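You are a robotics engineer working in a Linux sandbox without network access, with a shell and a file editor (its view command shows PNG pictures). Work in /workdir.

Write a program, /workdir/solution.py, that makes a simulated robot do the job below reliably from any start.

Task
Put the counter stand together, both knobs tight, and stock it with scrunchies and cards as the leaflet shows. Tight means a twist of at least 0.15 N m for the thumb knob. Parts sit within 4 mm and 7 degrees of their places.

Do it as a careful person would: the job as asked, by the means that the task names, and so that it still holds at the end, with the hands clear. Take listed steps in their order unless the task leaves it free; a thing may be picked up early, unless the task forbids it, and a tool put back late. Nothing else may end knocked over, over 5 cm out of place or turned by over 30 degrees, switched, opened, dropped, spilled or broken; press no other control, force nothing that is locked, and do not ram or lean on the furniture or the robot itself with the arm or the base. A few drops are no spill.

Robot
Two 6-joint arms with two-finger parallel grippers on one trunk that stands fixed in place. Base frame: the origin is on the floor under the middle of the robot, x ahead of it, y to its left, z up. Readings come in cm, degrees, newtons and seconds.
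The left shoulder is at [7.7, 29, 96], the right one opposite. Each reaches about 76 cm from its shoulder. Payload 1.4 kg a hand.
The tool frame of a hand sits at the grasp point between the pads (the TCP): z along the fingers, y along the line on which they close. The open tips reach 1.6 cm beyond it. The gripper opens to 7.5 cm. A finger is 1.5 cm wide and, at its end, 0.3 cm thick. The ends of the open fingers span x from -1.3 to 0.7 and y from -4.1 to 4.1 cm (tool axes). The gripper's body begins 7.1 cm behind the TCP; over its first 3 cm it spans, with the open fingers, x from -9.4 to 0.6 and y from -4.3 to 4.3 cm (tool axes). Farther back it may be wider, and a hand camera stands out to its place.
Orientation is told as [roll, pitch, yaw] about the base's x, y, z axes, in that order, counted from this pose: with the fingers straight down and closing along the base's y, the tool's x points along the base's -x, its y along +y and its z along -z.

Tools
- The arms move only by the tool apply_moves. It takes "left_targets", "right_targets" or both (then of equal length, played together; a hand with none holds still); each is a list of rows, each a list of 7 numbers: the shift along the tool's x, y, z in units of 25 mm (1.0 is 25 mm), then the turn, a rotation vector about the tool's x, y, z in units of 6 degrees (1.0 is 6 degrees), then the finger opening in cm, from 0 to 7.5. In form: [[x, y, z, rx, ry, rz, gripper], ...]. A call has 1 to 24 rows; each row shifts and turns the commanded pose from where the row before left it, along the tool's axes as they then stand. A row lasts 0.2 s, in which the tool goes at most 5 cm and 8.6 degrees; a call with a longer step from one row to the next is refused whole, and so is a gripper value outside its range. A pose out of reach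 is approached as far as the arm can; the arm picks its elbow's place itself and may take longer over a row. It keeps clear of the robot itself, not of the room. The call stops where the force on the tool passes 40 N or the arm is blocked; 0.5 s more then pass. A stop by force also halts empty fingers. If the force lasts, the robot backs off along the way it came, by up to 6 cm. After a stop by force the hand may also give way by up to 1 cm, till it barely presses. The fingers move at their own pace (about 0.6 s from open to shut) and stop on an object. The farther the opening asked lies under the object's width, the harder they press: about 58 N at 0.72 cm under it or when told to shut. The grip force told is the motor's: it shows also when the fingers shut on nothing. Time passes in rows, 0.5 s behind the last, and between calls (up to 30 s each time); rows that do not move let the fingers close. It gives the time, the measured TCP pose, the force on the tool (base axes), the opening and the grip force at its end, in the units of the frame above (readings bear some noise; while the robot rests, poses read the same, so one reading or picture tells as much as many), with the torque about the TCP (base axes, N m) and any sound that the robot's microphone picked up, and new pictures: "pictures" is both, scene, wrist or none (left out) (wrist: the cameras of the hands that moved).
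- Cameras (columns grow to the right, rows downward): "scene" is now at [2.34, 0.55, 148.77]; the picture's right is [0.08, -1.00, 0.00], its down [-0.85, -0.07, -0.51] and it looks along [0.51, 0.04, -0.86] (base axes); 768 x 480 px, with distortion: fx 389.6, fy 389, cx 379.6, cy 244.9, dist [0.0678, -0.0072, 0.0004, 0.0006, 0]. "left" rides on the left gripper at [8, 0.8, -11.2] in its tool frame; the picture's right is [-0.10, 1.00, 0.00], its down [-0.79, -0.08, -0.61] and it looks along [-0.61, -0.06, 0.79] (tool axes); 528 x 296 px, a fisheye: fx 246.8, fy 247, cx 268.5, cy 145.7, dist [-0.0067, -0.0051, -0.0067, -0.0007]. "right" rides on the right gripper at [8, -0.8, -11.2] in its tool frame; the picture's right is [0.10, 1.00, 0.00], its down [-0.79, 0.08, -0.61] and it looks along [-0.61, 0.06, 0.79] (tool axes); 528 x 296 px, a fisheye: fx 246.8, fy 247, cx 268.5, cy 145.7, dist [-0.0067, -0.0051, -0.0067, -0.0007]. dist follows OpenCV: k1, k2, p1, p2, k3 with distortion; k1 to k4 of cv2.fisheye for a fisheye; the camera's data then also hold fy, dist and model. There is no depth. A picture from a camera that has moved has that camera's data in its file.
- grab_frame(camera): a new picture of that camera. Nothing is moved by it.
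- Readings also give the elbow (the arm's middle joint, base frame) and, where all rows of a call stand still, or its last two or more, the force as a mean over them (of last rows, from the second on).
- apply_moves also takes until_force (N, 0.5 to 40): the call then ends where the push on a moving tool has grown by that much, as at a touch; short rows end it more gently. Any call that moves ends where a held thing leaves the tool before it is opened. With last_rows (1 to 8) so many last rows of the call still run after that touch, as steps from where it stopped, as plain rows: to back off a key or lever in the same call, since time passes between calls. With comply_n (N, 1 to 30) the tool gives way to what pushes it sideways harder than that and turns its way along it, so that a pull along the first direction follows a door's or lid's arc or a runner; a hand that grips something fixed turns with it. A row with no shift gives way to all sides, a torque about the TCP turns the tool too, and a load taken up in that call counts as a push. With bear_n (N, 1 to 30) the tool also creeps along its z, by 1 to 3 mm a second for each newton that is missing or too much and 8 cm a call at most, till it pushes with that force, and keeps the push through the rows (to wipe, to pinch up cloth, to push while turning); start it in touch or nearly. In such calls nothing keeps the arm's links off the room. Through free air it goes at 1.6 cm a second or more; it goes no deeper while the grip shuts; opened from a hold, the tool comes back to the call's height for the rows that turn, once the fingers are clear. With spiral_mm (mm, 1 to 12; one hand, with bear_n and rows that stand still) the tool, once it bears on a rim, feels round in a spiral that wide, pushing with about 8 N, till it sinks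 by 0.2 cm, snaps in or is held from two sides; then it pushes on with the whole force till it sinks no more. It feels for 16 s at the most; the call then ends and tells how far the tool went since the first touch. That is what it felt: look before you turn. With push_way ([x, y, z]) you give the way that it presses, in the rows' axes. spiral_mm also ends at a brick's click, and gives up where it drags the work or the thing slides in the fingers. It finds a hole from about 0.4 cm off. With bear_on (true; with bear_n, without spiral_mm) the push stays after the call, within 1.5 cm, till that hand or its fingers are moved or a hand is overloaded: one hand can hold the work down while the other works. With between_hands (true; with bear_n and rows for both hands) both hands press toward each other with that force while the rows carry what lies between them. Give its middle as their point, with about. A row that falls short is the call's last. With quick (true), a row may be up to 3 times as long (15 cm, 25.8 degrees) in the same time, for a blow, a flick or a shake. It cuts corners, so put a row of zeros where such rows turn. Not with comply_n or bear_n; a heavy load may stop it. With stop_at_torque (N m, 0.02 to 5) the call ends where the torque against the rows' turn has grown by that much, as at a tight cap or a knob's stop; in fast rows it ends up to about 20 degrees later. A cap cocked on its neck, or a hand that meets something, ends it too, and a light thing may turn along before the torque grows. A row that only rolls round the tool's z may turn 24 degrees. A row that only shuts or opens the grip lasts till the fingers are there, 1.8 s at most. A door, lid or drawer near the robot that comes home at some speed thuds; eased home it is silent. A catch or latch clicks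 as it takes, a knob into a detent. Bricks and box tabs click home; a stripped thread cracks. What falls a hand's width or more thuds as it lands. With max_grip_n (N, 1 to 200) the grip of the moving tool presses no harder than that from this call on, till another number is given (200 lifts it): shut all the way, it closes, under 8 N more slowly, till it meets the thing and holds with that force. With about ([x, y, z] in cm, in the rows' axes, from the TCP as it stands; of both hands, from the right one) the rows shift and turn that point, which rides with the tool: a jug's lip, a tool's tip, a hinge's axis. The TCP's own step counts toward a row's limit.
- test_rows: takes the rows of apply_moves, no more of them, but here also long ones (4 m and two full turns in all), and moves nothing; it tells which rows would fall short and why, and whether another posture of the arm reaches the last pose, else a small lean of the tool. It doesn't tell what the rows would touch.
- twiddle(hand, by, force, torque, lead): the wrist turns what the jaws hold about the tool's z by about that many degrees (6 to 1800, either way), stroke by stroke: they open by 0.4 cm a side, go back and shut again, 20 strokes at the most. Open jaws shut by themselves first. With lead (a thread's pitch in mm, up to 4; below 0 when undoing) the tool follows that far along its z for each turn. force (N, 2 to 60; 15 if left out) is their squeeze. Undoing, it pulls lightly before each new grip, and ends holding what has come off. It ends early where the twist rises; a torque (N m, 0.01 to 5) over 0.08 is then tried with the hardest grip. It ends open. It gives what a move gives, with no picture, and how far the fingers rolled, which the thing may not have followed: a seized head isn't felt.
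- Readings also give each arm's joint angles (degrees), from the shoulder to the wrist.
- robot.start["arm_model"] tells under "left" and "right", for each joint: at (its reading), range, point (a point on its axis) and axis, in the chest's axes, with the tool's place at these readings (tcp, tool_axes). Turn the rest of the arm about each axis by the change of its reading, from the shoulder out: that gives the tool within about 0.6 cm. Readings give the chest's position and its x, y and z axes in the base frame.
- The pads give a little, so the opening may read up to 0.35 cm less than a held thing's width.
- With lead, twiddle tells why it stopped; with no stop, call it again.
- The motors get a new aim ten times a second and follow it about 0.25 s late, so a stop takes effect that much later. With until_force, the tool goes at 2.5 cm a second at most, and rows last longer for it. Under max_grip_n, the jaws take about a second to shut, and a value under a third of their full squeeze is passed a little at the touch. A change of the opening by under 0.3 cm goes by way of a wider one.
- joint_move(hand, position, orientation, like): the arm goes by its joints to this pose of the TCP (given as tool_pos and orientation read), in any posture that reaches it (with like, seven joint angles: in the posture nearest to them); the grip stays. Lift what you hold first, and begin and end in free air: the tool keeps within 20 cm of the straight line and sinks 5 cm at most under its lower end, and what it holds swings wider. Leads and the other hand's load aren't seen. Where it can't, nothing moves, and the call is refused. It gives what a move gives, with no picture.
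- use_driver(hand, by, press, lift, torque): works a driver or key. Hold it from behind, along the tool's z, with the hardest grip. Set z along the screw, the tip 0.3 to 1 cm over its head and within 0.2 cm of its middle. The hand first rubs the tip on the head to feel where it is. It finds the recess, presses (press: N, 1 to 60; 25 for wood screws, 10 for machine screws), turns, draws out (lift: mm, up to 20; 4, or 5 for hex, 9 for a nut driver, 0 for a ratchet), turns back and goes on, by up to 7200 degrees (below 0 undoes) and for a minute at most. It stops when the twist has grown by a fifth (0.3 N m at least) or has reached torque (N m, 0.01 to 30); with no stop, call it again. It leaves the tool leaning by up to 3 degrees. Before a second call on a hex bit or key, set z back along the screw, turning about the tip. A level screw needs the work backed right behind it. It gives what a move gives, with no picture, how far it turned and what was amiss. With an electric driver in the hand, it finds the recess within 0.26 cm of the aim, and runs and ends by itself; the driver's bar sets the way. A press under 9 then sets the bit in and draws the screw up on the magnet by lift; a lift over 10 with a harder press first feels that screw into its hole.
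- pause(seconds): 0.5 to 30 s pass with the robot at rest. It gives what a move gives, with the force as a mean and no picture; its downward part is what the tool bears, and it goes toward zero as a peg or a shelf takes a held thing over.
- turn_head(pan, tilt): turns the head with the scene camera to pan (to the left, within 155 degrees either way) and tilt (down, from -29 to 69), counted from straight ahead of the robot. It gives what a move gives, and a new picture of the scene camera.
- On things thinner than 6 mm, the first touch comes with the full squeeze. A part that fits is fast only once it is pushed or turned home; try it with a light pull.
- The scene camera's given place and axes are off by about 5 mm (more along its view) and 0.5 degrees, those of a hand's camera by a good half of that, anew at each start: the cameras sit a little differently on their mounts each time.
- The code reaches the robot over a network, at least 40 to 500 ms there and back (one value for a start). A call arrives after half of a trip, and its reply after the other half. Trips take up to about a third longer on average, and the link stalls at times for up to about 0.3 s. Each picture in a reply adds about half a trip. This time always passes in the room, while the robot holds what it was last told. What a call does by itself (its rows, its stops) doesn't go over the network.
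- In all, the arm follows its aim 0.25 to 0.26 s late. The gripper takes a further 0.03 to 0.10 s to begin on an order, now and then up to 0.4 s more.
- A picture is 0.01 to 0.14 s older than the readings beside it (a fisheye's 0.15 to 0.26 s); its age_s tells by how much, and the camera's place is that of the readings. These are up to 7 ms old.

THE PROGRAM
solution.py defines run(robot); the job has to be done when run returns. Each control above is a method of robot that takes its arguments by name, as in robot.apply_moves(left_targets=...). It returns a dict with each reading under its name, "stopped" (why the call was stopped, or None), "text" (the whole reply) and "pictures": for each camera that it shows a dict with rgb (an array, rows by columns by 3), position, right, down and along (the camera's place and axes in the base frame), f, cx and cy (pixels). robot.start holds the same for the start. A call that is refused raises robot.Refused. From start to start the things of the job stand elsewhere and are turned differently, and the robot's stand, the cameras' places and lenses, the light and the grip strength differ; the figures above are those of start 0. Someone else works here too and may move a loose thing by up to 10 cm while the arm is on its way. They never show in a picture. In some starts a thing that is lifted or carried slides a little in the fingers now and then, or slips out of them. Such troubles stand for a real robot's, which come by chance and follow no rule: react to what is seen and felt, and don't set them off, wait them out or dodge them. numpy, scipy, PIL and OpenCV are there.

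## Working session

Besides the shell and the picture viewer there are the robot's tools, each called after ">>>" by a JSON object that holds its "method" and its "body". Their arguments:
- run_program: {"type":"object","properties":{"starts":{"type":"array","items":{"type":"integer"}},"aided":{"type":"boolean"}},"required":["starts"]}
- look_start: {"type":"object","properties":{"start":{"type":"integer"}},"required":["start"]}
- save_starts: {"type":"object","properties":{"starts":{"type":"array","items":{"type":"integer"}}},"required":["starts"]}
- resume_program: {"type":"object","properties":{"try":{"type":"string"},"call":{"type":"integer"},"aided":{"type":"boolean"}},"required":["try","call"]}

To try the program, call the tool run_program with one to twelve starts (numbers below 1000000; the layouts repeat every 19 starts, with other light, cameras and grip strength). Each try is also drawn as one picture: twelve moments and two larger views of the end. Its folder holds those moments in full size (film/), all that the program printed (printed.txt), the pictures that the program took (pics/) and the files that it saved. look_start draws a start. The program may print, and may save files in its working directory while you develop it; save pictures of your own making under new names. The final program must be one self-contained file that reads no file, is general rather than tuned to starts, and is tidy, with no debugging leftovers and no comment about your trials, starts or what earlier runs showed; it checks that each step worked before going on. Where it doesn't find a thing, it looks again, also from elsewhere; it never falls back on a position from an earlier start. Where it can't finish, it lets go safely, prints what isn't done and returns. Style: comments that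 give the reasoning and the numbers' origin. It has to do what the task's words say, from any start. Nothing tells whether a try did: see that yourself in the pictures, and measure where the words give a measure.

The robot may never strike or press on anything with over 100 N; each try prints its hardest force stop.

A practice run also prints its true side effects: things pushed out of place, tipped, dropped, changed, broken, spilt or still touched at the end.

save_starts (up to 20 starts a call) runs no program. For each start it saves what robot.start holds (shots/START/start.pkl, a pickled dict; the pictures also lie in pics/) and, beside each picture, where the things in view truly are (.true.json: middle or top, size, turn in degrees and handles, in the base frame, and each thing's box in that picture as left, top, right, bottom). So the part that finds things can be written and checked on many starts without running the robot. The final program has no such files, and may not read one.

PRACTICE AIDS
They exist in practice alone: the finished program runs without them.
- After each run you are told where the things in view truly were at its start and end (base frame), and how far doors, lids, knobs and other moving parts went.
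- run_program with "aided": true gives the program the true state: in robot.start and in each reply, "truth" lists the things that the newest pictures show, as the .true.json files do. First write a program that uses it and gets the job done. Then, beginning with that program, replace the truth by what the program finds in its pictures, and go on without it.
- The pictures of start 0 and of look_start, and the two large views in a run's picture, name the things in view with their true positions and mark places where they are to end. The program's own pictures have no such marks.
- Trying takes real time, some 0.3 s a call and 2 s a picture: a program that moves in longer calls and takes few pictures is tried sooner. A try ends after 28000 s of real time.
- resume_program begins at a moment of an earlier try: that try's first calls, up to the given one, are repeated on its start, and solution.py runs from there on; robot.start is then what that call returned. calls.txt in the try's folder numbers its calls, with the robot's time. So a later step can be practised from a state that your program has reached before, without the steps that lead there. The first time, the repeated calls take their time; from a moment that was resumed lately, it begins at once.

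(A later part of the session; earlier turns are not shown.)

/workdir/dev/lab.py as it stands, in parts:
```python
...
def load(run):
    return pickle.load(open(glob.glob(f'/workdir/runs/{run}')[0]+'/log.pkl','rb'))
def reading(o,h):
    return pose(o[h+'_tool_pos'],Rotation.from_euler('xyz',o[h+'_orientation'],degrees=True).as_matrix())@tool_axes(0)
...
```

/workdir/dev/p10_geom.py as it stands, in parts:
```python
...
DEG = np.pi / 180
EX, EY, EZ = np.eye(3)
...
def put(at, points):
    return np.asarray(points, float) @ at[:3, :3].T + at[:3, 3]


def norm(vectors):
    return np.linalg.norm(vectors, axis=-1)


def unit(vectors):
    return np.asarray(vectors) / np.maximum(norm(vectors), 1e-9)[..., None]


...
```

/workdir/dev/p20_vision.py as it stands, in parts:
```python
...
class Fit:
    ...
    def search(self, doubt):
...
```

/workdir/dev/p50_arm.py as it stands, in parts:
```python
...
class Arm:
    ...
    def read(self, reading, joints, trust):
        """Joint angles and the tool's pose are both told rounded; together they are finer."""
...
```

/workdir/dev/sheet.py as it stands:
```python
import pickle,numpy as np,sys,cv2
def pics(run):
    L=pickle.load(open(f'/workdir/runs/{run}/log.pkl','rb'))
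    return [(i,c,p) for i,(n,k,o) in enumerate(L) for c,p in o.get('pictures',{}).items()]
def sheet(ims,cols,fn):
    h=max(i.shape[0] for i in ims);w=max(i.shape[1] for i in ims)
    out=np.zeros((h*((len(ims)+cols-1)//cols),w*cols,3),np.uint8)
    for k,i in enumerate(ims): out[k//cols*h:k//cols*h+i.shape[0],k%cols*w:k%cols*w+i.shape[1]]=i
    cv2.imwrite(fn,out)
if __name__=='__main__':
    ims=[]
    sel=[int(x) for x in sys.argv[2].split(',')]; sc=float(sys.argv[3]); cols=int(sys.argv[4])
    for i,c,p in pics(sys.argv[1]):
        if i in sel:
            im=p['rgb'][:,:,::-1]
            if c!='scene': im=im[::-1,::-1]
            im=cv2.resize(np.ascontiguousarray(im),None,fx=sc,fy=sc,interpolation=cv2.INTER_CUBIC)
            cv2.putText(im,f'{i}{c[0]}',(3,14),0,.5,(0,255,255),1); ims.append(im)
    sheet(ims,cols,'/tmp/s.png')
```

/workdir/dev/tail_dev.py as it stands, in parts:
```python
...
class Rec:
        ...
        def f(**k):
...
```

>>> {"method": "run_program", "body": {"starts": [54,55,56,57,58,59,60,61,62,63,64,65]}}

```text
start 54: the program ran to its end; ended at 1759 s after 1078 calls; force stops 0; side effects: none; picture: runs/045_start54/film.png
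truly, at the start (base frame, cm): stand plinth middle [64.5, -5.6, 75.3], turned -92.0 degrees; stand upright middle [33.5, 4.1, 74.8], turned 97.0 degrees; scrunchie post middle [54.3, 7.3, 78.4], turned -97.0 degrees; stand upright middle [44.6, 9.4, 74.8], turned 97.0 degrees; scrunchie post middle [49.6, -3.2, 78.4], turned -61.0 degrees; hook rail middle [41.9, -19.6, 75.3], turned -87.0 degrees; header card middle [69.6, -43.2, 77.6], turned -105.0 degrees; hang card middle [60.2, -45.1, 78.8], turned -105.0 degrees; hang card middle [56.0, -35.3, 78.8], turned -105.0 degrees; hang card middle [53.8, -43.4, 78.8], turned -105.0 degrees; hang card middle [62.3, -37.0, 78.8], turned -105.0 degrees; stand scrunchie middle [58.6, 30.4, 74.7], turned 115.0 degrees; stand scrunchie middle [45.9, 28.5, 74.7], turned 168.0 degrees; stand scrunchie middle [73.4, 25.6, 74.7], turned -55.0 degrees; stand scrunchie middle [68.9, 41.0, 74.7], turned -155.0 degrees; stand scrunchie middle [44.0, 40.6, 74.7], turned 54.0 degrees
truly, at the end (base frame, cm): stand plinth middle [40.2, 1.3, 75.3], turned -92.0 degrees; stand upright middle [43.3, 12.7, 83.4], turned -4.0 degrees; scrunchie post middle [38.9, 18.9, 79.2], turned -91.0 degrees; stand upright middle [42.7, -10.3, 83.4], turned -4.0 degrees; scrunchie post middle [38.0, -16.3, 79.2], turned -78.0 degrees; hook rail middle [40.4, 1.3, 90.9], turned -92.0 degrees; header card middle [43.3, 1.1, 94.2], turned -92.0 degrees; hang card middle [39.2, 9.1, 87.9], turned -91.0 degrees; hang card middle [38.9, 4.0, 87.9], turned -92.0 degrees; hang card middle [39.0, -1.2, 87.9], turned -91.0 degrees; hang card middle [38.7, -6.6, 87.9], turned 89.0 degrees; stand scrunchie middle [39.1, 18.7, 77.3], turned 84.0 degrees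; stand scrunchie middle [39.1, 18.8, 78.7], turned 138.0 degrees; stand scrunchie middle [38.4, -16.3, 80.1], turned -75.0 degrees; stand scrunchie middle [38.3, -16.5, 77.3], turned 158.0 degrees; stand scrunchie middle [38.2, -16.2, 78.7], turned 8.0 degrees
The left pink knob is tight at 0.30 N m.
The right pink knob is tight at 0.34 N m.
Setback: the blue card is not on its hook.
The stand is built and stocked.

start 55: the program ran to its end; ended at 1527 s after 957 calls; force stops 0; side effects: none; picture: runs/045_start55/film.png
truly, at the start (base frame, cm): stand plinth middle [59.2, 15.3, 75.3], turned -86.0 degrees; stand upright middle [31.1, 34.5, 74.8], turned 70.0 degrees; scrunchie post middle [47.8, 34.9, 78.4], turned -62.0 degrees; stand upright middle [39.5, 25.7, 74.8], turned 85.0 degrees; scrunchie post middle [45.1, 20.1, 78.4], turned -55.0 degrees; hook rail middle [35.7, 2.4, 75.3], turned -140.0 degrees; header card middle [64.2, -19.5, 77.6], turned -92.0 degrees; hang card middle [55.4, -23.4, 78.8], turned -92.0 degrees; hang card middle [49.1, -14.8, 78.8], turned -92.0 degrees; hang card middle [48.8, -23.2, 78.8], turned -92.0 degrees; hang card middle [55.7, -15.0, 78.8], turned -92.0 degrees; stand scrunchie middle [46.6, 61.8, 74.7], turned 77.0 degrees; stand scrunchie middle [34.0, 50.3, 74.7], turned 167.0 degrees; stand scrunchie middle [56.6, 42.4, 74.7], turned 101.0 degrees; stand scrunchie middle [55.7, 57.6, 74.7], turned -167.0 degrees; stand scrunchie middle [71.0, 45.8, 74.7], turned 91.0 degrees
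truly, at the end (base frame, cm): stand plinth middle [38.3, 3.0, 75.3], turned -90.0 degrees; stand upright middle [41.1, -8.5, 83.4], turned -3.0 degrees; scrunchie post middle [36.7, -14.7, 79.2], turned -90.0 degrees; stand upright middle [41.2, 14.5, 83.4], turned -3.0 degrees; scrunchie post middle [36.7, 20.6, 79.2], turned -61.0 degrees; hook rail middle [38.4, 3.1, 90.9], turned -90.0 degrees; header card middle [41.2, 3.1, 94.2], turned -91.0 degrees; hang card middle [36.9, 11.0, 87.9], turned -90.0 degrees; hang card middle [36.9, 5.7, 87.9], turned -90.0 degrees; hang card middle [36.8, 0.6, 87.9], turned -88.0 degrees; hang card middle [37.0, -4.6, 87.9], turned -90.0 degrees; stand scrunchie middle [36.5, 20.7, 77.3], turned 16.0 degrees; stand scrunchie middle [36.8, 20.3, 78.7], turned 94.0 degrees; stand scrunchie middle [37.0, -15.0, 80.1], turned 39.0 degrees; stand scrunchie middle [36.7, -14.6, 77.3], turned 133.0 degrees; stand scrunchie middle [36.9, -14.7, 78.7], turned 44.0 degrees
Setback: the white rail slipped out.
The left pink knob is tight at 0.27 N m.
The right pink knob is tight at 0.31 N m.
The stand is built and stocked.

start 56: the program ran to its end; ended at 1545 s after 947 calls; force stops 0; side effects: none; picture: runs/045_start56/film.png
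truly, at the start (base frame, cm): stand plinth middle [59.7, -0.5, 75.3], turned -89.0 degrees; stand upright middle [29.0, 10.9, 74.8], turned 78.0 degrees; scrunchie post middle [48.2, 4.2, 78.4], turned -86.0 degrees; stand upright middle [37.4, 14.8, 74.8], turned 80.0 degrees; scrunchie post middle [48.3, 8.4, 78.4], turned -86.0 degrees; hook rail middle [38.3, -10.0, 75.3], turned -90.0 degrees; header card middle [56.6, -35.6, 77.6], turned -88.0 degrees; hang card middle [48.1, -40.2, 78.8], turned -88.0 degrees; hang card middle [41.2, -32.1, 78.8], turned -88.0 degrees; hang card middle [41.6, -40.5, 78.8], turned -88.0 degrees; hang card middle [47.8, -31.8, 78.8], turned -88.0 degrees; stand scrunchie middle [37.2, 42.2, 74.7], turned 72.0 degrees; stand scrunchie middle [75.7, 35.3, 74.7], turned 23.0 degrees; stand scrunchie middle [72.9, 25.0, 74.7], turned 152.0 degrees; stand scrunchie middle [33.7, 30.0, 74.7], turned 168.0 degrees; stand scrunchie middle [63.0, 36.5, 74.7], turned -173.0 degrees
truly, at the end (base frame, cm): stand plinth middle [40.6, 1.9, 75.3], turned -90.0 degrees; stand upright middle [43.4, 13.4, 83.4], turned -3.0 degrees; scrunchie post middle [38.8, -15.7, 79.2], turned -106.0 degrees; stand upright middle [43.4, -9.6, 83.4], turned -3.0 degrees; scrunchie post middle [38.9, 19.4, 79.2], turned -67.0 degrees; hook rail middle [40.7, 1.8, 90.9], turned -90.0 degrees; header card middle [43.7, 1.8, 94.2], turned -90.0 degrees; hang card middle [39.3, 9.6, 87.9], turned -90.0 degrees; hang card middle [39.3, 4.4, 87.9], turned -89.0 degrees; hang card middle [39.3, -0.8, 87.9], turned -90.0 degrees; hang card middle [39.3, -5.9, 87.9], turned -90.0 degrees; stand scrunchie middle [38.9, 19.3, 77.3], turned 12.0 degrees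; stand scrunchie middle [39.2, 19.3, 78.7], turned 4.0 degrees; stand scrunchie middle [39.1, -15.9, 80.1], turned 123.0 degrees; stand scrunchie middle [39.0, -15.9, 77.3], turned 156.0 degrees; stand scrunchie middle [39.1, -15.9, 78.7], turned 152.0 degrees
The left pink knob is tight at 0.27 N m.
The right pink knob is tight at 0.29 N m.
The stand is built and stocked.

start 57: the program ran to its end; ended at 1873 s after 1096 calls; force stops 0; side effects: none; picture: runs/045_start57/film.png
truly, at the start (base frame, cm): stand plinth middle [60.6, -7.7, 75.3], turned 87.0 degrees; stand upright middle [32.7, 9.7, 74.8], turned 90.0 degrees; scrunchie post middle [51.2, 9.9, 78.4], turned -93.0 degrees; stand upright middle [37.0, 8.2, 74.8], turned 96.0 degrees; scrunchie post middle [46.0, 3.3, 78.4], turned -109.0 degrees; hook rail middle [41.1, -15.8, 75.3], turned 90.0 degrees; header card middle [63.6, -38.5, 77.6], turned -90.0 degrees; hang card middle [55.0, -42.7, 78.8], turned -90.0 degrees; hang card middle [48.4, -34.3, 78.8], turned -90.0 degrees; hang card middle [48.4, -42.7, 78.8], turned -90.0 degrees; hang card middle [55.0, -34.3, 78.8], turned -90.0 degrees; stand scrunchie middle [46.4, 35.9, 74.7], turned -6.0 degrees; stand scrunchie middle [37.8, 26.1, 74.7], turned 178.0 degrees; stand scrunchie middle [69.0, 26.1, 74.7], turned 18.0 degrees; stand scrunchie middle [38.4, 41.0, 74.7], turned -4.0 degrees; stand scrunchie middle [55.5, 38.7, 74.7], turned 59.0 degrees
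truly, at the end (base frame, cm): stand plinth middle [40.0, -1.2, 75.3], turned -86.0 degrees; stand upright middle [42.0, 10.5, 83.4], turned -179.0 degrees; scrunchie post middle [39.6, -18.9, 79.2], turned 105.0 degrees; stand upright middle [43.7, -12.4, 83.4], turned -179.0 degrees; scrunchie post middle [37.0, 16.2, 79.2], turned 32.0 degrees; hook rail middle [40.2, -1.1, 90.9], turned -86.0 degrees; header card middle [42.9, -1.0, 94.2], turned -86.0 degrees; hang card middle [38.4, 6.6, 87.9], turned -86.0 degrees; hang card middle [38.7, 1.4, 87.9], turned -86.0 degrees; hang card middle [39.1, -3.8, 87.9], turned -85.0 degrees; hang card middle [39.6, -8.9, 87.9], turned -86.0 degrees; stand scrunchie middle [37.3, 15.9, 77.3], turned -48.0 degrees; stand scrunchie middle [37.1, 16.1, 78.7], turned 148.0 degrees; stand scrunchie middle [39.8, -18.7, 80.1], turned -11.0 degrees; stand scrunchie middle [39.8, -19.1, 77.3], turned -48.0 degrees; stand scrunchie middle [39.7, -18.9, 78.7], turned 15.0 degrees
Setback: the left arm does not reach.
Setback: the left pink knob does not take the thread.
The left pink knob is tight at 0.30 N m.
The right pink knob is tight at 0.31 N m.
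The stand is built and stocked.

start 58: the program ran to its end; ended at 1504 s after 958 calls; force stops 0; side effects: none; picture: runs/045_start58/film.png
truly, at the start (base frame, cm): stand plinth middle [65.7, 3.4, 75.3], turned -88.0 degrees; stand upright middle [36.8, 13.7, 74.8], turned 108.0 degrees; scrunchie post middle [50.6, 20.1, 78.4], turned -70.0 degrees; stand upright middle [43.8, 18.0, 74.8], turned 90.0 degrees; scrunchie post middle [49.4, 10.3, 78.4], turned -94.0 degrees; hook rail middle [43.7, -4.3, 75.3], turned -2.0 degrees; header card middle [63.8, -36.0, 77.6], turned -118.0 degrees; hang card middle [54.2, -35.7, 78.8], turned -118.0 degrees; hang card middle [52.3, -25.2, 78.8], turned -118.0 degrees; hang card middle [48.4, -32.7, 78.8], turned -118.0 degrees; hang card middle [58.1, -28.3, 78.8], turned -118.0 degrees; stand scrunchie middle [50.3, 26.8, 74.7], turned -162.0 degrees; stand scrunchie middle [78.1, 31.4, 74.7], turned -84.0 degrees; stand scrunchie middle [56.9, 43.5, 74.7], turned -158.0 degrees; stand scrunchie middle [62.9, 57.4, 74.7], turned -128.0 degrees; stand scrunchie middle [36.9, 41.4, 74.7], turned -145.0 degrees
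truly, at the end (base frame, cm): stand plinth middle [40.8, 2.6, 75.3], turned -90.0 degrees; stand upright middle [43.6, 14.0, 83.4], turned -1.0 degrees; scrunchie post middle [39.2, 20.2, 79.2], turned -65.0 degrees; stand upright middle [43.6, -8.9, 83.4], turned -2.0 degrees; scrunchie post middle [39.0, -15.0, 79.2], turned -128.0 degrees; hook rail middle [40.9, 2.6, 90.9], turned -90.0 degrees; header card middle [43.7, 2.5, 94.2], turned -90.0 degrees; hang card middle [39.6, 10.4, 87.9], turned -90.0 degrees; hang card middle [39.5, 5.2, 87.9], turned -90.0 degrees; hang card middle [39.6, 0.0, 87.9], turned -90.0 degrees; hang card middle [39.6, -5.2, 87.9], turned -90.0 degrees; stand scrunchie middle [39.2, 20.1, 77.3], turned 155.0 degrees; stand scrunchie middle [39.6, 20.1, 78.7], turned -89.0 degrees; stand scrunchie middle [39.0, -15.0, 80.1], turned 157.0 degrees; stand scrunchie middle [39.2, -15.3, 77.3], turned 162.0 degrees; stand scrunchie middle [39.2, -15.3, 78.7], turned 172.0 degrees
The left pink knob is tight at 0.29 N m.
The right pink knob is tight at 0.28 N m.
The stand is built and stocked.

start 59: the program ran to its end; ended at 2035 s after 1046 calls; force stops 0; side effects: none; picture: runs/045_start59/film.png
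truly, at the start (base frame, cm): stand plinth middle [58.5, 2.9, 75.3], turned -91.0 degrees; stand upright middle [34.8, 21.4, 74.8], turned 108.0 degrees; scrunchie post middle [48.4, 18.5, 78.4], turned -80.0 degrees; stand upright middle [42.7, 19.6, 74.8], turned 81.0 degrees; scrunchie post middle [49.3, 8.5, 78.4], turned -81.0 degrees; hook rail middle [43.8, -7.4, 75.3], turned -89.0 degrees; header card middle [56.9, -30.7, 77.6], turned -89.0 degrees; hang card middle [48.4, -35.1, 78.8], turned -89.0 degrees; hang card middle [41.6, -26.9, 78.8], turned -89.0 degrees; hang card middle [41.8, -35.3, 78.8], turned -89.0 degrees; hang card middle [48.2, -26.7, 78.8], turned -89.0 degrees; stand scrunchie middle [56.2, 52.5, 74.7], turned -40.0 degrees; stand scrunchie middle [38.3, 36.2, 74.7], turned -157.0 degrees; stand scrunchie middle [71.6, 34.3, 74.7], turned -112.0 degrees; stand scrunchie middle [46.5, 48.5, 74.7], turned -1.0 degrees; stand scrunchie middle [73.7, 47.8, 74.7], turned -117.0 degrees
truly, at the end (base frame, cm): stand plinth middle [42.1, 1.7, 75.3], turned -91.0 degrees; stand upright middle [45.0, 13.2, 83.4], turned -2.0 degrees; scrunchie post middle [40.6, 19.3, 79.2], turned -91.0 degrees; stand upright middle [44.7, -9.9, 83.4], turned -4.0 degrees; scrunchie post middle [40.1, -15.9, 79.2], turned -104.0 degrees; hook rail middle [42.2, 1.6, 90.9], turned -90.0 degrees; header card middle [44.9, 1.6, 94.2], turned -91.0 degrees; hang card middle [40.8, 9.5, 87.9], turned -90.0 degrees; hang card middle [40.8, 4.2, 87.9], turned -90.0 degrees; hang card middle [40.6, -0.9, 87.9], turned -91.0 degrees; hang card middle [41.0, -6.1, 87.9], turned -90.0 degrees; stand scrunchie middle [40.8, 19.0, 77.3], turned -102.0 degrees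; stand scrunchie middle [40.6, 19.1, 78.7], turned 158.0 degrees; stand scrunchie middle [40.2, -16.0, 80.1], turned -142.0 degrees; stand scrunchie middle [40.3, -16.1, 77.3], turned -62.0 degrees; stand scrunchie middle [40.4, -16.1, 78.7], turned -154.0 degrees
The left pink knob is tight at 0.32 N m.
Setback: the right pink knob does not take the thread.
The right pink knob is tight at 0.30 N m.
The stand is built and stocked.

start 60: the program ran to its end; ended at 1585 s after 967 calls; force stops 0; side effects: none; picture: runs/045_start60/film.png
truly, at the start (base frame, cm): stand plinth middle [56.0, 2.4, 75.3], turned -95.0 degrees; stand upright middle [32.3, 23.2, 74.8], turned 78.0 degrees; scrunchie post middle [44.7, 18.7, 78.4], turned -111.0 degrees; stand upright middle [39.0, 19.1, 74.8], turned 96.0 degrees; scrunchie post middle [45.0, 10.7, 78.4], turned -70.0 degrees; hook rail middle [38.2, -5.1, 75.3], turned -88.0 degrees; header card middle [58.6, -28.5, 77.6], turned -90.0 degrees; hang card middle [50.0, -32.7, 78.8], turned -90.0 degrees; hang card middle [43.4, -24.3, 78.8], turned -90.0 degrees; hang card middle [43.4, -32.7, 78.8], turned -90.0 degrees; hang card middle [50.0, -24.3, 78.8], turned -90.0 degrees; stand scrunchie middle [44.6, 43.5, 74.7], turned -29.0 degrees; stand scrunchie middle [50.6, 54.4, 74.7], turned 131.0 degrees; stand scrunchie middle [56.1, 37.4, 74.7], turned 177.0 degrees; stand scrunchie middle [29.7, 42.1, 74.7], turned 87.0 degrees; stand scrunchie middle [78.3, 32.1, 74.7], turned -22.0 degrees
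truly, at the end (base frame, cm): stand plinth middle [41.4, 2.5, 75.3], turned -88.0 degrees; stand upright middle [44.6, -8.9, 83.4], turned -1.0 degrees; scrunchie post middle [39.1, 20.0, 79.2], turned -109.0 degrees; stand upright middle [43.9, 14.1, 83.4], turned 0.0 degrees; scrunchie post middle [40.2, -15.2, 79.2], turned -85.0 degrees; hook rail middle [41.5, 2.5, 90.9], turned -88.0 degrees; header card middle [44.3, 2.5, 94.2], turned -88.0 degrees; hang card middle [39.7, 10.3, 87.9], turned -88.0 degrees; hang card middle [39.8, 5.1, 87.9], turned -88.0 degrees; hang card middle [40.2, -0.1, 87.9], turned -88.0 degrees; hang card middle [40.4, -5.3, 87.9], turned -88.0 degrees; stand scrunchie middle [39.0, 19.9, 77.3], turned -87.0 degrees; stand scrunchie middle [39.2, 19.8, 78.7], turned 74.0 degrees; stand scrunchie middle [40.4, -15.3, 80.1], turned 133.0 degrees; stand scrunchie middle [40.0, -15.2, 77.3], turned 12.0 degrees; stand scrunchie middle [40.5, -15.3, 78.7], turned -44.0 degrees
The left pink knob is tight at 0.35 N m.
The right pink knob is tight at 0.32 N m.
The stand is built and stocked.

start 61: the program ran to its end; ended at 1616 s after 938 calls; force stops 0; side effects: none; picture: runs/045_start61/film.png
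truly, at the start (base frame, cm): stand plinth middle [54.0, 4.5, 75.3], turned -93.0 degrees; stand upright middle [25.3, 19.3, 74.8], turned 73.0 degrees; scrunchie post middle [43.8, 23.8, 78.4], turned -94.0 degrees; stand upright middle [31.9, 22.5, 74.8], turned 92.0 degrees; scrunchie post middle [43.1, 16.4, 78.4], turned -73.0 degrees; hook rail middle [32.2, -5.5, 75.3], turned -124.0 degrees; header card middle [59.5, -29.1, 77.6], turned -75.0 degrees; hang card middle [52.2, -35.4, 78.8], turned -75.0 degrees; hang card middle [43.7, -29.0, 78.8], turned -75.0 degrees; hang card middle [45.8, -37.1, 78.8], turned -75.0 degrees; hang card middle [50.1, -27.3, 78.8], turned -75.0 degrees; stand scrunchie middle [63.7, 54.0, 74.7], turned -54.0 degrees; stand scrunchie middle [53.0, 43.1, 74.7], turned 10.0 degrees; stand scrunchie middle [43.6, 35.5, 74.7], turned -14.0 degrees; stand scrunchie middle [27.4, 49.1, 74.7], turned -57.0 degrees; stand scrunchie middle [55.0, 33.5, 74.7], turned -137.0 degrees
truly, at the end (base frame, cm): stand plinth middle [41.3, 1.8, 75.3], turned -92.0 degrees; stand upright middle [43.6, -9.8, 83.4], turned -5.0 degrees; scrunchie post middle [40.2, 19.4, 79.2], turned -106.0 degrees; stand upright middle [44.5, 13.1, 83.4], turned -5.0 degrees; scrunchie post middle [38.8, -15.8, 79.2], turned -104.0 degrees; hook rail middle [41.4, 1.8, 90.9], turned -92.0 degrees; header card middle [44.1, 1.7, 94.2], turned -92.0 degrees; hang card middle [40.4, 9.7, 87.9], turned -92.0 degrees; hang card middle [40.1, 4.5, 87.9], turned -92.0 degrees; hang card middle [39.9, -0.7, 87.9], turned -87.0 degrees; hang card middle [39.8, -5.9, 87.9], turned -92.0 degrees; stand scrunchie middle [40.2, 19.4, 77.3], turned -100.0 degrees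; stand scrunchie middle [40.5, 19.2, 78.7], turned -36.0 degrees; stand scrunchie middle [39.1, -15.9, 80.1], turned -61.0 degrees; stand scrunchie middle [38.9, -16.1, 77.3], turned -164.0 degrees; stand scrunchie middle [39.0, -16.0, 78.7], turned -169.0 degrees
Setback: the white rail is not where it was.
The left pink knob is tight at 0.32 N m.
The right pink knob is tight at 0.30 N m.
The stand is built and stocked.

start 62: the program ran to its end; ended at 1522 s after 925 calls; force stops 0; side effects: none; picture: runs/045_start62/film.png
truly, at the start (base frame, cm): stand plinth middle [54.2, 4.9, 75.3], turned -96.0 degrees; stand upright middle [23.2, 12.3, 74.8], turned 87.0 degrees; scrunchie post middle [36.8, 21.1, 78.4], turned -127.0 degrees; stand upright middle [31.8, 16.1, 74.8], turned 88.0 degrees; scrunchie post middle [39.7, 12.5, 78.4], turned -90.0 degrees; hook rail middle [36.4, -8.3, 75.3], turned -78.0 degrees; header card middle [61.6, -34.2, 77.6], turned -99.0 degrees; hang card middle [52.4, -37.0, 78.8], turned -99.0 degrees; hang card middle [47.3, -27.6, 78.8], turned -99.0 degrees; hang card middle [45.9, -35.9, 78.8], turned -99.0 degrees; hang card middle [53.8, -28.7, 78.8], turned -99.0 degrees; stand scrunchie middle [62.7, 32.2, 74.7], turned -117.0 degrees; stand scrunchie middle [32.1, 33.9, 74.7], turned -12.0 degrees; stand scrunchie middle [52.0, 35.0, 74.7], turned 167.0 degrees; stand scrunchie middle [39.7, 52.5, 74.7], turned -103.0 degrees; stand scrunchie middle [57.8, 53.4, 74.7], turned -43.0 degrees
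truly, at the end (base frame, cm): stand plinth middle [40.3, 1.3, 75.3], turned -94.0 degrees; stand upright middle [43.9, 12.5, 83.4], turned -7.0 degrees; scrunchie post middle [39.9, 18.9, 79.2], turned -120.0 degrees; stand upright middle [42.2, -10.4, 83.4], turned -7.0 degrees; scrunchie post middle [37.2, -16.2, 79.2], turned -126.0 degrees; hook rail middle [40.4, 1.3, 90.9], turned -94.0 degrees; header card middle [43.0, 1.1, 94.2], turned -94.0 degrees; hang card middle [39.5, 9.3, 87.9], turned -95.0 degrees; hang card middle [39.2, 4.1, 87.9], turned -95.0 degrees; hang card middle [38.8, -1.1, 87.9], turned -94.0 degrees; hang card middle [38.4, -6.3, 87.9], turned -95.0 degrees; stand scrunchie middle [40.2, 18.9, 77.3], turned -133.0 degrees; stand scrunchie middle [40.0, 18.9, 78.7], turned -75.0 degrees; stand scrunchie middle [37.3, -16.2, 80.1], turned 134.0 degrees; stand scrunchie middle [37.4, -16.4, 77.3], turned -167.0 degrees; stand scrunchie middle [37.5, -16.2, 78.7], turned -106.0 degrees
Setback: the yellow scrunchie is not where it was.
The left pink knob is tight at 0.27 N m.
The right pink knob is tight at 0.27 N m.
The stand is built and stocked.

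start 63: the program ran to its end; ended at 1506 s after 920 calls; force stops 0; side effects: none; picture: runs/045_start63/film.png
truly, at the start (base frame, cm): stand plinth middle [53.3, 9.9, 75.3], turned -89.0 degrees; stand upright middle [31.1, 28.4, 74.8], turned 75.0 degrees; scrunchie post middle [43.4, 25.2, 78.4], turned -92.0 degrees; stand upright middle [38.4, 29.0, 74.8], turned 97.0 degrees; scrunchie post middle [39.5, 15.4, 78.4], turned -98.0 degrees; hook rail middle [39.3, -1.0, 75.3], turned -85.0 degrees; header card middle [61.0, -26.9, 77.6], turned -83.0 degrees; hang card middle [52.9, -32.1, 78.8], turned -83.0 degrees; hang card middle [45.4, -24.5, 78.8], turned -83.0 degrees; hang card middle [46.3, -32.8, 78.8], turned -83.0 degrees; hang card middle [51.9, -23.7, 78.8], turned -83.0 degrees; stand scrunchie middle [54.4, 40.1, 74.7], turned -156.0 degrees; stand scrunchie middle [30.2, 42.7, 74.7], turned 144.0 degrees; stand scrunchie middle [49.5, 53.8, 74.7], turned 90.0 degrees; stand scrunchie middle [30.4, 52.6, 74.7], turned -149.0 degrees; stand scrunchie middle [65.2, 47.5, 74.7], turned -175.0 degrees
truly, at the end (base frame, cm): stand plinth middle [39.3, 4.4, 75.3], turned -89.0 degrees; stand upright middle [41.8, 15.9, 83.4], turned -1.0 degrees; scrunchie post middle [37.8, -13.3, 79.2], turned -131.0 degrees; stand upright middle [42.3, -7.0, 83.4], turned -2.0 degrees; scrunchie post middle [37.1, 21.9, 79.2], turned -94.0 degrees; hook rail middle [39.3, 4.5, 90.9], turned -89.0 degrees; header card middle [42.2, 4.5, 94.2], turned -89.0 degrees; hang card middle [37.6, 12.3, 87.9], turned -89.0 degrees; hang card middle [37.7, 7.0, 87.9], turned -89.0 degrees; hang card middle [37.9, 1.8, 87.9],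 turned -89.0 degrees; hang card middle [37.9, -3.3, 87.9], turned -89.0 degrees; stand scrunchie middle [36.9, 22.0, 77.3], turned 160.0 degrees; stand scrunchie middle [37.1, 22.0, 78.7], turned 56.0 degrees; stand scrunchie middle [37.3, 21.9, 80.1], turned 31.0 degrees; stand scrunchie middle [37.9, -13.0, 77.3], turned 92.0 degrees; stand scrunchie middle [38.1, -13.4, 78.7], turned 142.0 degrees
Setback: the white upright is not where it was.
The left pink knob is tight at 0.27 N m.
The right pink knob is tight at 0.28 N m.
The stand is built and stocked.

start 64: the program ran to its end; ended at 1525 s after 938 calls; force stops 0; side effects: none; picture: runs/045_start64/film.png
truly, at the start (base frame, cm): stand plinth middle [64.0, -0.6, 75.3], turned -83.0 degrees; stand upright middle [37.7, 11.5, 74.8], turned 95.0 degrees; scrunchie post middle [53.1, 4.8, 78.4], turned -126.0 degrees; stand upright middle [42.5, 13.7, 74.8], turned 93.0 degrees; scrunchie post middle [48.5, 10.4, 78.4], turned -111.0 degrees; hook rail middle [45.1, -10.1, 75.3], turned -91.0 degrees; header card middle [65.6, -33.4, 77.6], turned -91.0 degrees; hang card middle [56.9, -37.4, 78.8], turned -91.0 degrees; hang card middle [50.4, -28.9, 78.8], turned -91.0 degrees; hang card middle [50.3, -37.3, 78.8], turned -91.0 degrees; hang card middle [57.0, -29.0, 78.8], turned -91.0 degrees; stand scrunchie middle [45.7, 37.8, 74.7], turned -81.0 degrees; stand scrunchie middle [40.3, 28.7, 74.7], turned 80.0 degrees; stand scrunchie middle [67.6, 37.2, 74.7], turned 36.0 degrees; stand scrunchie middle [39.1, 46.9, 74.7], turned 151.0 degrees; stand scrunchie middle [54.0, 47.2, 74.7], turned 134.0 degrees
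truly, at the end (base frame, cm): stand plinth middle [41.7, 2.5, 75.3], turned -86.0 degrees; stand upright middle [43.7, 14.1, 83.4], turned 1.0 degrees; scrunchie post middle [41.0, -15.2, 79.2], turned -136.0 degrees; stand upright middle [45.1, -8.8, 83.4], turned 2.0 degrees; scrunchie post middle [38.8, 19.9, 79.2], turned -94.0 degrees; hook rail middle [41.8, 2.5, 90.9], turned -87.0 degrees; header card middle [44.7, 2.6, 94.2], turned -87.0 degrees; hang card middle [39.8, 10.2, 87.9], turned -87.0 degrees; hang card middle [40.3, 5.1, 87.9], turned -87.0 degrees; hang card middle [40.6, -0.2, 87.9], turned -87.0 degrees; hang card middle [40.7, -5.4, 87.9], turned -87.0 degrees; stand scrunchie middle [38.9, 19.9, 77.3], turned -139.0 degrees; stand scrunchie middle [39.1, 19.7, 78.7], turned 67.0 degrees; stand scrunchie middle [41.3, -15.4, 80.1], turned 8.0 degrees; stand scrunchie middle [41.0, -15.4, 77.3], turned 92.0 degrees; stand scrunchie middle [41.2, -15.5, 78.7], turned 91.0 degrees
The left pink knob is tight at 0.33 N m.
The right pink knob is tight at 0.27 N m.
The stand is built and stocked.

start 65: the program ran to its end; ended at 1464 s after 903 calls; force stops 0; side effects: none; picture: runs/045_start65/film.png
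truly, at the start (base frame, cm): stand plinth middle [51.8, -1.0, 75.3], turned -84.0 degrees; stand upright middle [23.3, 12.6, 74.8], turned 91.0 degrees; scrunchie post middle [39.6, 16.7, 78.4], turned -109.0 degrees; stand upright middle [32.9, 13.8, 74.8], turned 96.0 degrees; scrunchie post middle [41.6, 10.0, 78.4], turned -92.0 degrees; hook rail middle [33.3, -10.0, 75.3], turned -90.0 degrees; header card middle [49.6, -36.9, 77.6], turned -103.0 degrees; hang card middle [40.3, -39.1, 78.8], turned -103.0 degrees; hang card middle [35.7, -29.4, 78.8], turned -103.0 degrees; hang card middle [33.8, -37.6, 78.8], turned -103.0 degrees; hang card middle [42.1, -30.9, 78.8], turned -103.0 degrees; stand scrunchie middle [50.5, 44.7, 74.7], turned -4.0 degrees; stand scrunchie middle [29.6, 28.0, 74.7], turned 32.0 degrees; stand scrunchie middle [62.7, 29.0, 74.7], turned 112.0 degrees; stand scrunchie middle [36.1, 47.6, 74.7], turned 64.0 degrees; stand scrunchie middle [67.5, 39.9, 74.7], turned -25.0 degrees
truly, at the end (base frame, cm): stand plinth middle [39.5, 2.0, 75.3], turned -88.0 degrees; stand upright middle [41.8, 13.6, 83.4], turned 0.0 degrees; scrunchie post middle [36.9, 19.6, 79.2], turned -104.0 degrees; stand upright middle [42.8, -9.3, 83.4], turned -90.0 degrees; scrunchie post middle [38.5, -15.6, 79.2], turned -117.0 degrees; hook rail middle [39.5, 2.0, 90.9], turned -87.0 degrees; header card middle [42.0, 2.1, 94.2], turned -87.0 degrees; hang card middle [37.8, 9.8, 87.9], turned -87.0 degrees; hang card middle [37.9, 4.5, 87.9], turned -91.0 degrees; hang card middle [38.2, -0.6, 87.9], turned -87.0 degrees; hang card middle [38.6, -5.8, 87.9], turned -87.0 degrees; stand scrunchie middle [37.1, 19.4, 77.3], turned -46.0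 degrees; stand scrunchie middle [37.0, 19.4, 78.7], turned 22.0 degrees; stand scrunchie middle [38.7, -15.7, 80.1], turned 84.0 degrees; stand scrunchie middle [38.8, -15.7, 77.3], turned 8.0 degrees; stand scrunchie middle [38.7, -15.9, 78.7], turned -79.0 degrees
The left pink knob is tight at 0.26 N m.
The right pink knob is tight at 0.28 N m.
The stand is built and stocked.
```

```bash
cd /workdir/runs; for d in 045_*; do echo $d; grep -E "TROUBLE|Error|fallen|left the tool|force" $d/debug.txt | cut -c1-150; done
```

```text
045_start54
[1001 1611s] TROUBLE the blue card is not on its hook
[1016 1639s] fallen blue card [30.73 -2.73 74.36] [-0.98 -0.2   0.02] []
045_start55
[153 252s]   > joint_move stopped (right hand): the held thing left the tool; the commanded pose is now the measured one
[154 256s] TROUBLE the white rail slipped out
[163 270s] fallen white rail [37.19  0.93 74.82] [-0.02  0.02  1.  ] []
045_start56
045_start57
[352 619s] TROUBLE the left arm does not reach
[371 654s] fallen white scrunchie [37.14 25.8  74.78] [0.01 0.02 1.  ] []
[496 893s] TROUBLE the left pink knob does not take the thread
[512 918s] fallen pink knob [34.13 24.02 75.26] [0. 0. 1.] []
045_start58
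045_start59
[655 1287s] TROUBLE the right pink knob does not take the thread
[671 1317s] fallen pink knob [ 32.18 -23.95  75.32] [0. 0. 1.] []
045_start60
045_start61
[146 262s] TROUBLE the white rail is not where it was
045_start62
[259 443s] TROUBLE the yellow scrunchie is not where it was
045_start63
[84 138s] TROUBLE the white upright is not where it was
045_start64
045_start65
```

```bash
cd /workdir/dev; cat > ends.py <<'E'
"""last head picture of each run, cropped to the stand"""
import sys,glob,cv2,numpy as np
from sheet import sheet
ims=[]
for d in sorted(glob.glob('/workdir/runs/'+sys.argv[1])):
    im=cv2.imread(sorted(glob.glob(d+'/pics/*_scene.png'),key=lambda f:int(f.split('/')[-1].split('_')[0]))[-1])
    im=cv2.resize(im[205:425,210:640],None,fx=1.2,fy=1.2,interpolation=cv2.INTER_CUBIC); cv2.putText(im,d.split('start')[1],(3,16),0,.6,(0,255,255),2); ims.append(im)
sheet(ims,3,'/tmp/s.png')
E
python3 ends.py '045*'; cd ../runs; for d in 045_start5[458] 045_start6[04]; do echo $d; grep -E "\] (ring|down|left) " $d/debug.txt | python3 -c "
import sys,re
for i,l in enumerate(sys.stdin):
    v=re.search(r'\] (\w+) \[([^]]*)\]',l); n=v.group(2).split(); print(v.group(1),*n[:3],end=' | ' if i%3<2 else '\n')
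"; done
```

```text
045_start54
ring -0.11 -0.01 7.59 | down -0.03 0.03 0.21 | left 0.07 -0.03 0.07
ring -0.01 0.21 7.81 | down 0.13 -0.1 0.43 | left 0.13 0. 0.1
ring -0.08 0.02 6.16 | down -0.04 -0.01 0.27 | left 0.09 -0.03 0.06
ring -0.05 0.17 6.34 | down -0.06 0.13 0.34 | left 0. 0.13 0.06
ring -0.12 -0.04 5.07 | down 0.11 -0. 0.26 | left 0.01 0.06 0.04
ring 0.02 0.15 5.04 | down 0.06 0.07 0.54 | left 0.08 0.15 0.1
045_start55
ring -0.09 -0. 7.6 | down -0.15 0.04 0.17 | left -0.09 -0.01 0.03
ring -0.12 0.06 7.72 | down -0.01 0.03 0.32 | left 0.01 -0. 0.06
ring 0.04 -0.05 6.31 | down 0.03 -0.03 0.18 | left 0.13 -0.08 0.06
ring -0.05 0.13 6.3 | down 0.01 0.07 0.29 | left 0.07 0.04 0.1
ring -0.01 -0.02 4.86 | down -0.11 0.07 0.23 | left -0.08 -0.02 0.01
ring 0.02 0.13 5.17 | down -0.04 0.01 0.42 | left 0.22 -0.04 0.14
045_start58
ring -0.23 -0.09 7.67 | down 0.01 0. 0.26 | left 0.06 -0. 0.08
ring -0.18 -0.11 7.7 | down -0.03 0.05 0.44 | left 0.04 -0. 0.09
ring -0.13 -0.06 6.23 | down 0.05 -0.02 0.31 | left 0.2 -0.05 0.13
ring -0.1 -0.13 6.52 | down 0.16 -0.01 0.65 | left 0.14 -0.12 0.1
ring -0.18 -0.09 4.74 | down -0.03 -0.09 0.19 | left 0.09 -0.08 0.08
ring 0.04 0.15 4.81 | down -0.01 0.05 0.4 | left -0.05 -0.02 0.07
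045_start60
ring -0.1 -0.08 7.51 | down -0.05 -0.05 0.29 | left -0.07 -0.05 0.04
ring -0.18 -0.12 7.44 | down -0.04 0.01 0.05 | left -0.11 -0.08 0.03
ring -0.22 -0.03 6.12 | down -0.03 0.03 0.13 | left 0.02 -0.04 0.06
ring -0.2 0.04 6.25 | down 0.05 0.05 0.58 | left 0.04 0.05 0.08
ring -0.25 0.01 4.88 | down -0.13 0.08 0.24 | left 0.02 -0. 0.05
ring -0.11 0.05 4.79 | down 0.1 0.06 0.28 | left 0.05 -0.05 0.08
045_start64
ring -0.05 0.05 7.65 | down -0.03 0.05 0.26 | left 0.03 0.03 0.04
ring -0.18 -0.05 7.91 | down 0. 0.15 0.33 | left -0.1 -0.08 0.03
ring -0.2 0.02 6.13 | down -0.07 0.01 0.26 | left 0.09 -0.05 0.08
ring 0. -0.09 6.49 | down 0.09 -0.09 0.44 | left 0.01 -0.07 0.08
ring -0.13 0.03 4.84 | down -0.02 -0.1 0.18 | left 0.06 -0.03 0.06
ring -0.08 -0.13 4.91 | down 0.02 -0.05 0.39 | left 0.1 -0.05 0.09
```

View /tmp/s.png

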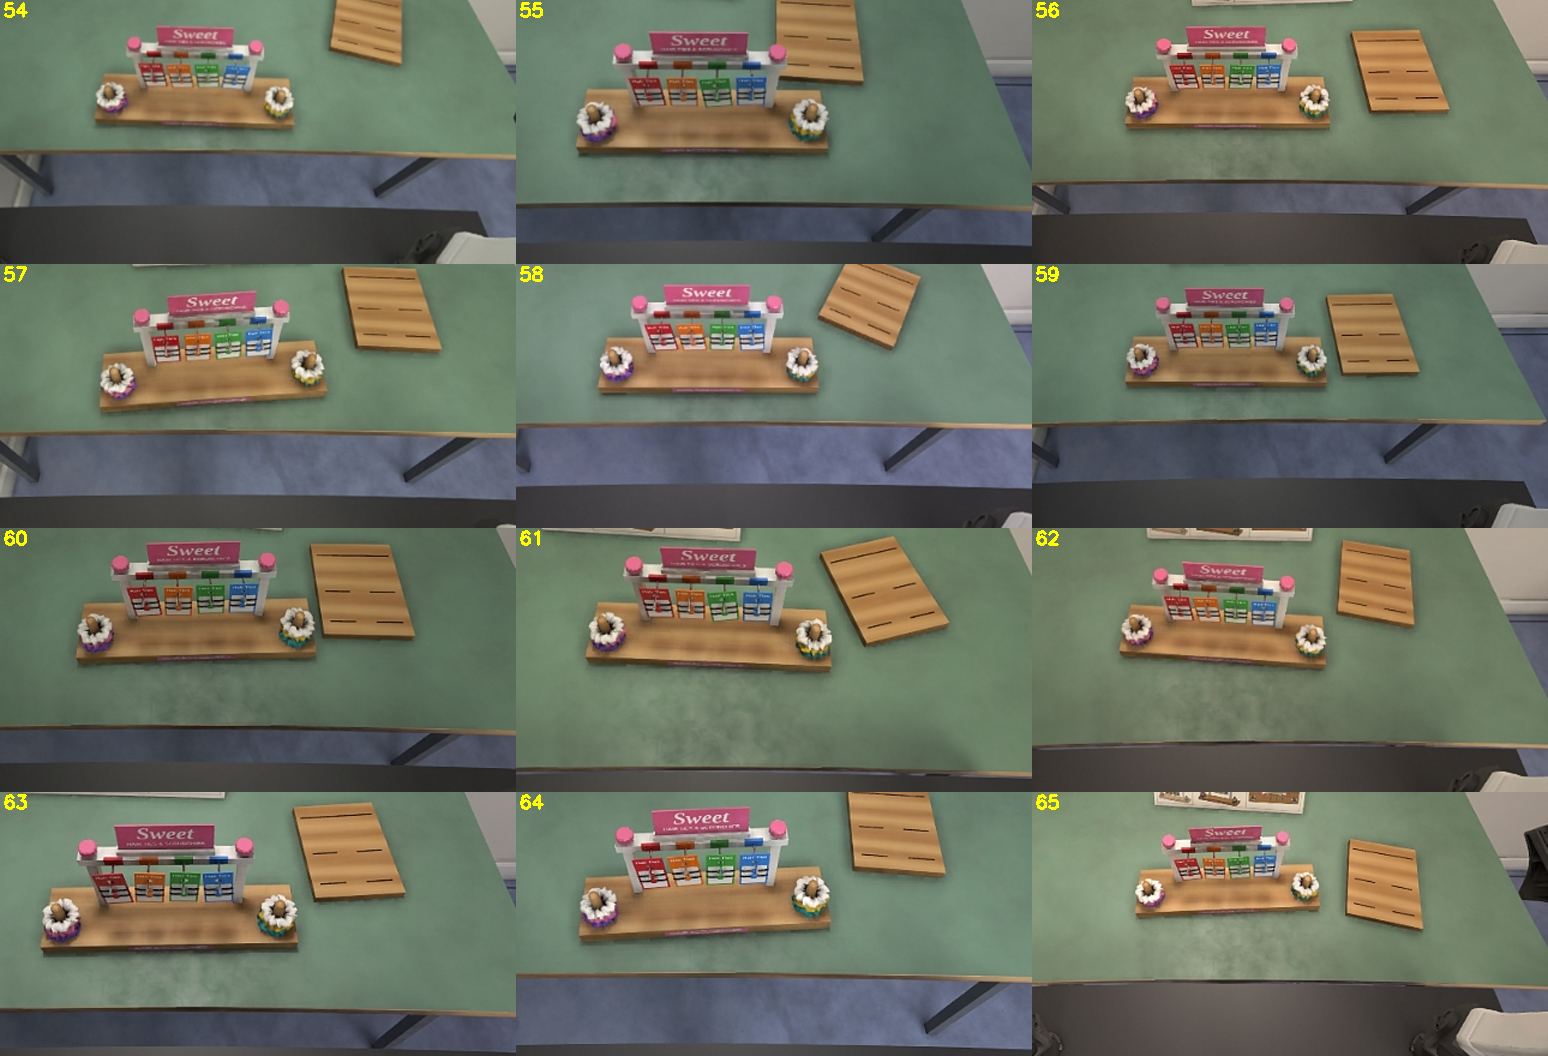

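```bash
cd /workdir/dev; cat > rings.py <<'E'
from lab import *
import re
R=[]
for d in sorted(sum((glob.glob('/workdir/runs/'+p) for p in sys.argv[1:]),[])):
    run=d.split('/')[-1]; txt=open(d+'/debug.txt').read(); L,O=load(run); C={e[0]:e for e in L if isinstance(e[3],dict)}
    last=[e for e in L if isinstance(e[3],dict) and 'truth' in e[3] and 'scene' in e[3].get('pictures',{})][-1][3]['truth']
    for m in re.finditer(r'\[(\d+) \d+s\] down \[([^]]*)\] (\S+)\n\[(\d+) \d+s\] left',txt):
        n,k=int(m.group(1)),int(m.group(4)); h='left' if 'left_targets' in C[n][2] else 'right'
        T=reading(C[n][3],h); b=[b for b in O if b['n']==k and 'scrunchie' in b['name']][-1]
        c=put(b['at'],(0,0,.7)); tr=C[k][3]['truth']
        S=min((t for t in tr if t['name']=='stand scrunchie'),key=lambda t:norm(t['centre']-c)); P=min((t for t in tr if 'post' in t['name']),key=lambda t:norm(t['centre']-c))
        if norm(S['centre']-c)>0.9: continue
        y=unit(T[:3,1]*(1,1,0)); f=np.cross(y,EZ); A=np.array([f,y])
        est=b['at'][:3,:3]@np.array(m.group(2).split()[:3],float)
        off=np.subtract(S['centre'],P['centre']); a=S['yaw']*DEG; B=np.array([[np.cos(a),np.sin(a),0],[-np.sin(a),np.cos(a),0]])
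        R.append([h=='left',round((c[2]-77.3)/1.4),np.degrees(np.arccos(-T[2,2])),*(A@off),*(A@est),est[2],float(m.group(3)),*(B@off),*(A@(c-P['centre']))])
R=np.array(R); print(len(R)); print('left layer tilt | true f,s | est f,s,z | width | own axes | left-est')
for name,sel in [('all',R[:,0]>-1),('left',R[:,0]==1),('right',R[:,0]==0)]+[(f'layer{i}',R[:,1]==i) for i in range(3)]+[(f'tilt{a}',(R[:,2]>=a)&(R[:,2]<a+10)) for a in range(0,50,10)]:
    if sel.any(): print(name,sel.sum(),R[sel].mean(0)[2:],'sd',R[sel].std(0)[3:8])
e=R[:,3:5]-R[:,5:7]; print('true-est',e.mean(0),e.std(0)); r=norm(R[:,3:5]); print(np.percentile(r,[50,90,97,100]), np.percentile(norm(R[:,3:5]-R[:,3:5].mean(0)),[50,90,97,100]))
E
OMP_NUM_THREADS=1 python3 rings.py '040*' '038*' '036*'; python3 - <<'E'
import json,glob
t=json.load(open(glob.glob('/workdir/shots/0/pics/*scene.true.json')[0]))
t=t if isinstance(t,list) else t.get('things',t)
print([x for x in t if 'stand scrunchie' in str(x)][:2])
E
```

```text
72
left layer tilt | true f,s | est f,s,z | width | own axes | left-est
all 72 [33.67  0.19  0.   -0.02 -0.    0.29  5.7  -0.01 -0.01  0.15 -0.08] sd [0.15 0.1  0.08 0.07 0.12]
left 72 [33.67  0.19  0.   -0.02 -0.    0.29  5.7  -0.01 -0.01  0.15 -0.08] sd [0.15 0.1  0.08 0.07 0.12]
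layer0 29 [29.57  0.13  0.   -0.02  0.    0.28  5.69 -0.02  0.    0.17 -0.07] sd [0.19 0.1  0.1  0.06 0.13]
layer1 28 [34.66  0.24 -0.01 -0.02 -0.02  0.29  5.7   0.01 -0.01  0.16 -0.13] sd [0.11 0.08 0.06 0.07 0.12]
layer2 15 [39.77  0.22  0.04  0.    0.02  0.33  5.72 -0.03 -0.02  0.12 -0.01] sd [0.1  0.1  0.05 0.07 0.1 ]
tilt10 11 [18.64  0.05 -0.03 -0.01 -0.02  0.23  5.72  0.04 -0.08  0.37 -0.22] sd [0.11 0.08 0.05 0.05 0.08]
tilt20 15 [25.53  0.06 -0.01 -0.04  0.    0.24  5.73 -0.03 -0.03  0.06 -0.31] sd [0.16 0.1  0.08 0.05 0.11]
tilt30 19 [34.77  0.27 -0.03  0.   -0.02  0.29  5.7  -0.01  0.02  0.2  -0.17] sd [0.11 0.09 0.07 0.07 0.14]
tilt40 27 [43.55  0.26  0.05 -0.02  0.01  0.35  5.68 -0.02  0.01  0.09  0.17] sd [0.1  0.1  0.09 0.07 0.1 ]
true-est [0.21 0.01] [0.15 0.09]
[0.22 0.36 0.41 0.45] [0.16 0.26 0.33 0.41]
[{'name': 'stand scrunchie', 'centre': [46.4, 35.9, 74.7], 'size': [5.9, 5.6, 1.4], 'yaw': -6.0, 'tilt': 0, 'foot_top_z': [74.0, 75.4], 'box': [221, 225, 249, 247]}, {'name': 'stand scrunchie', 'centre': [37.8, 26.1, 74.7], 'size': [5.9, 5.6, 1.4], 'yaw': 178.0, 'tilt': 0, 'foot_top_z': [74.0, 75.4], 'box': [256, 261, 285, 284]}]
```

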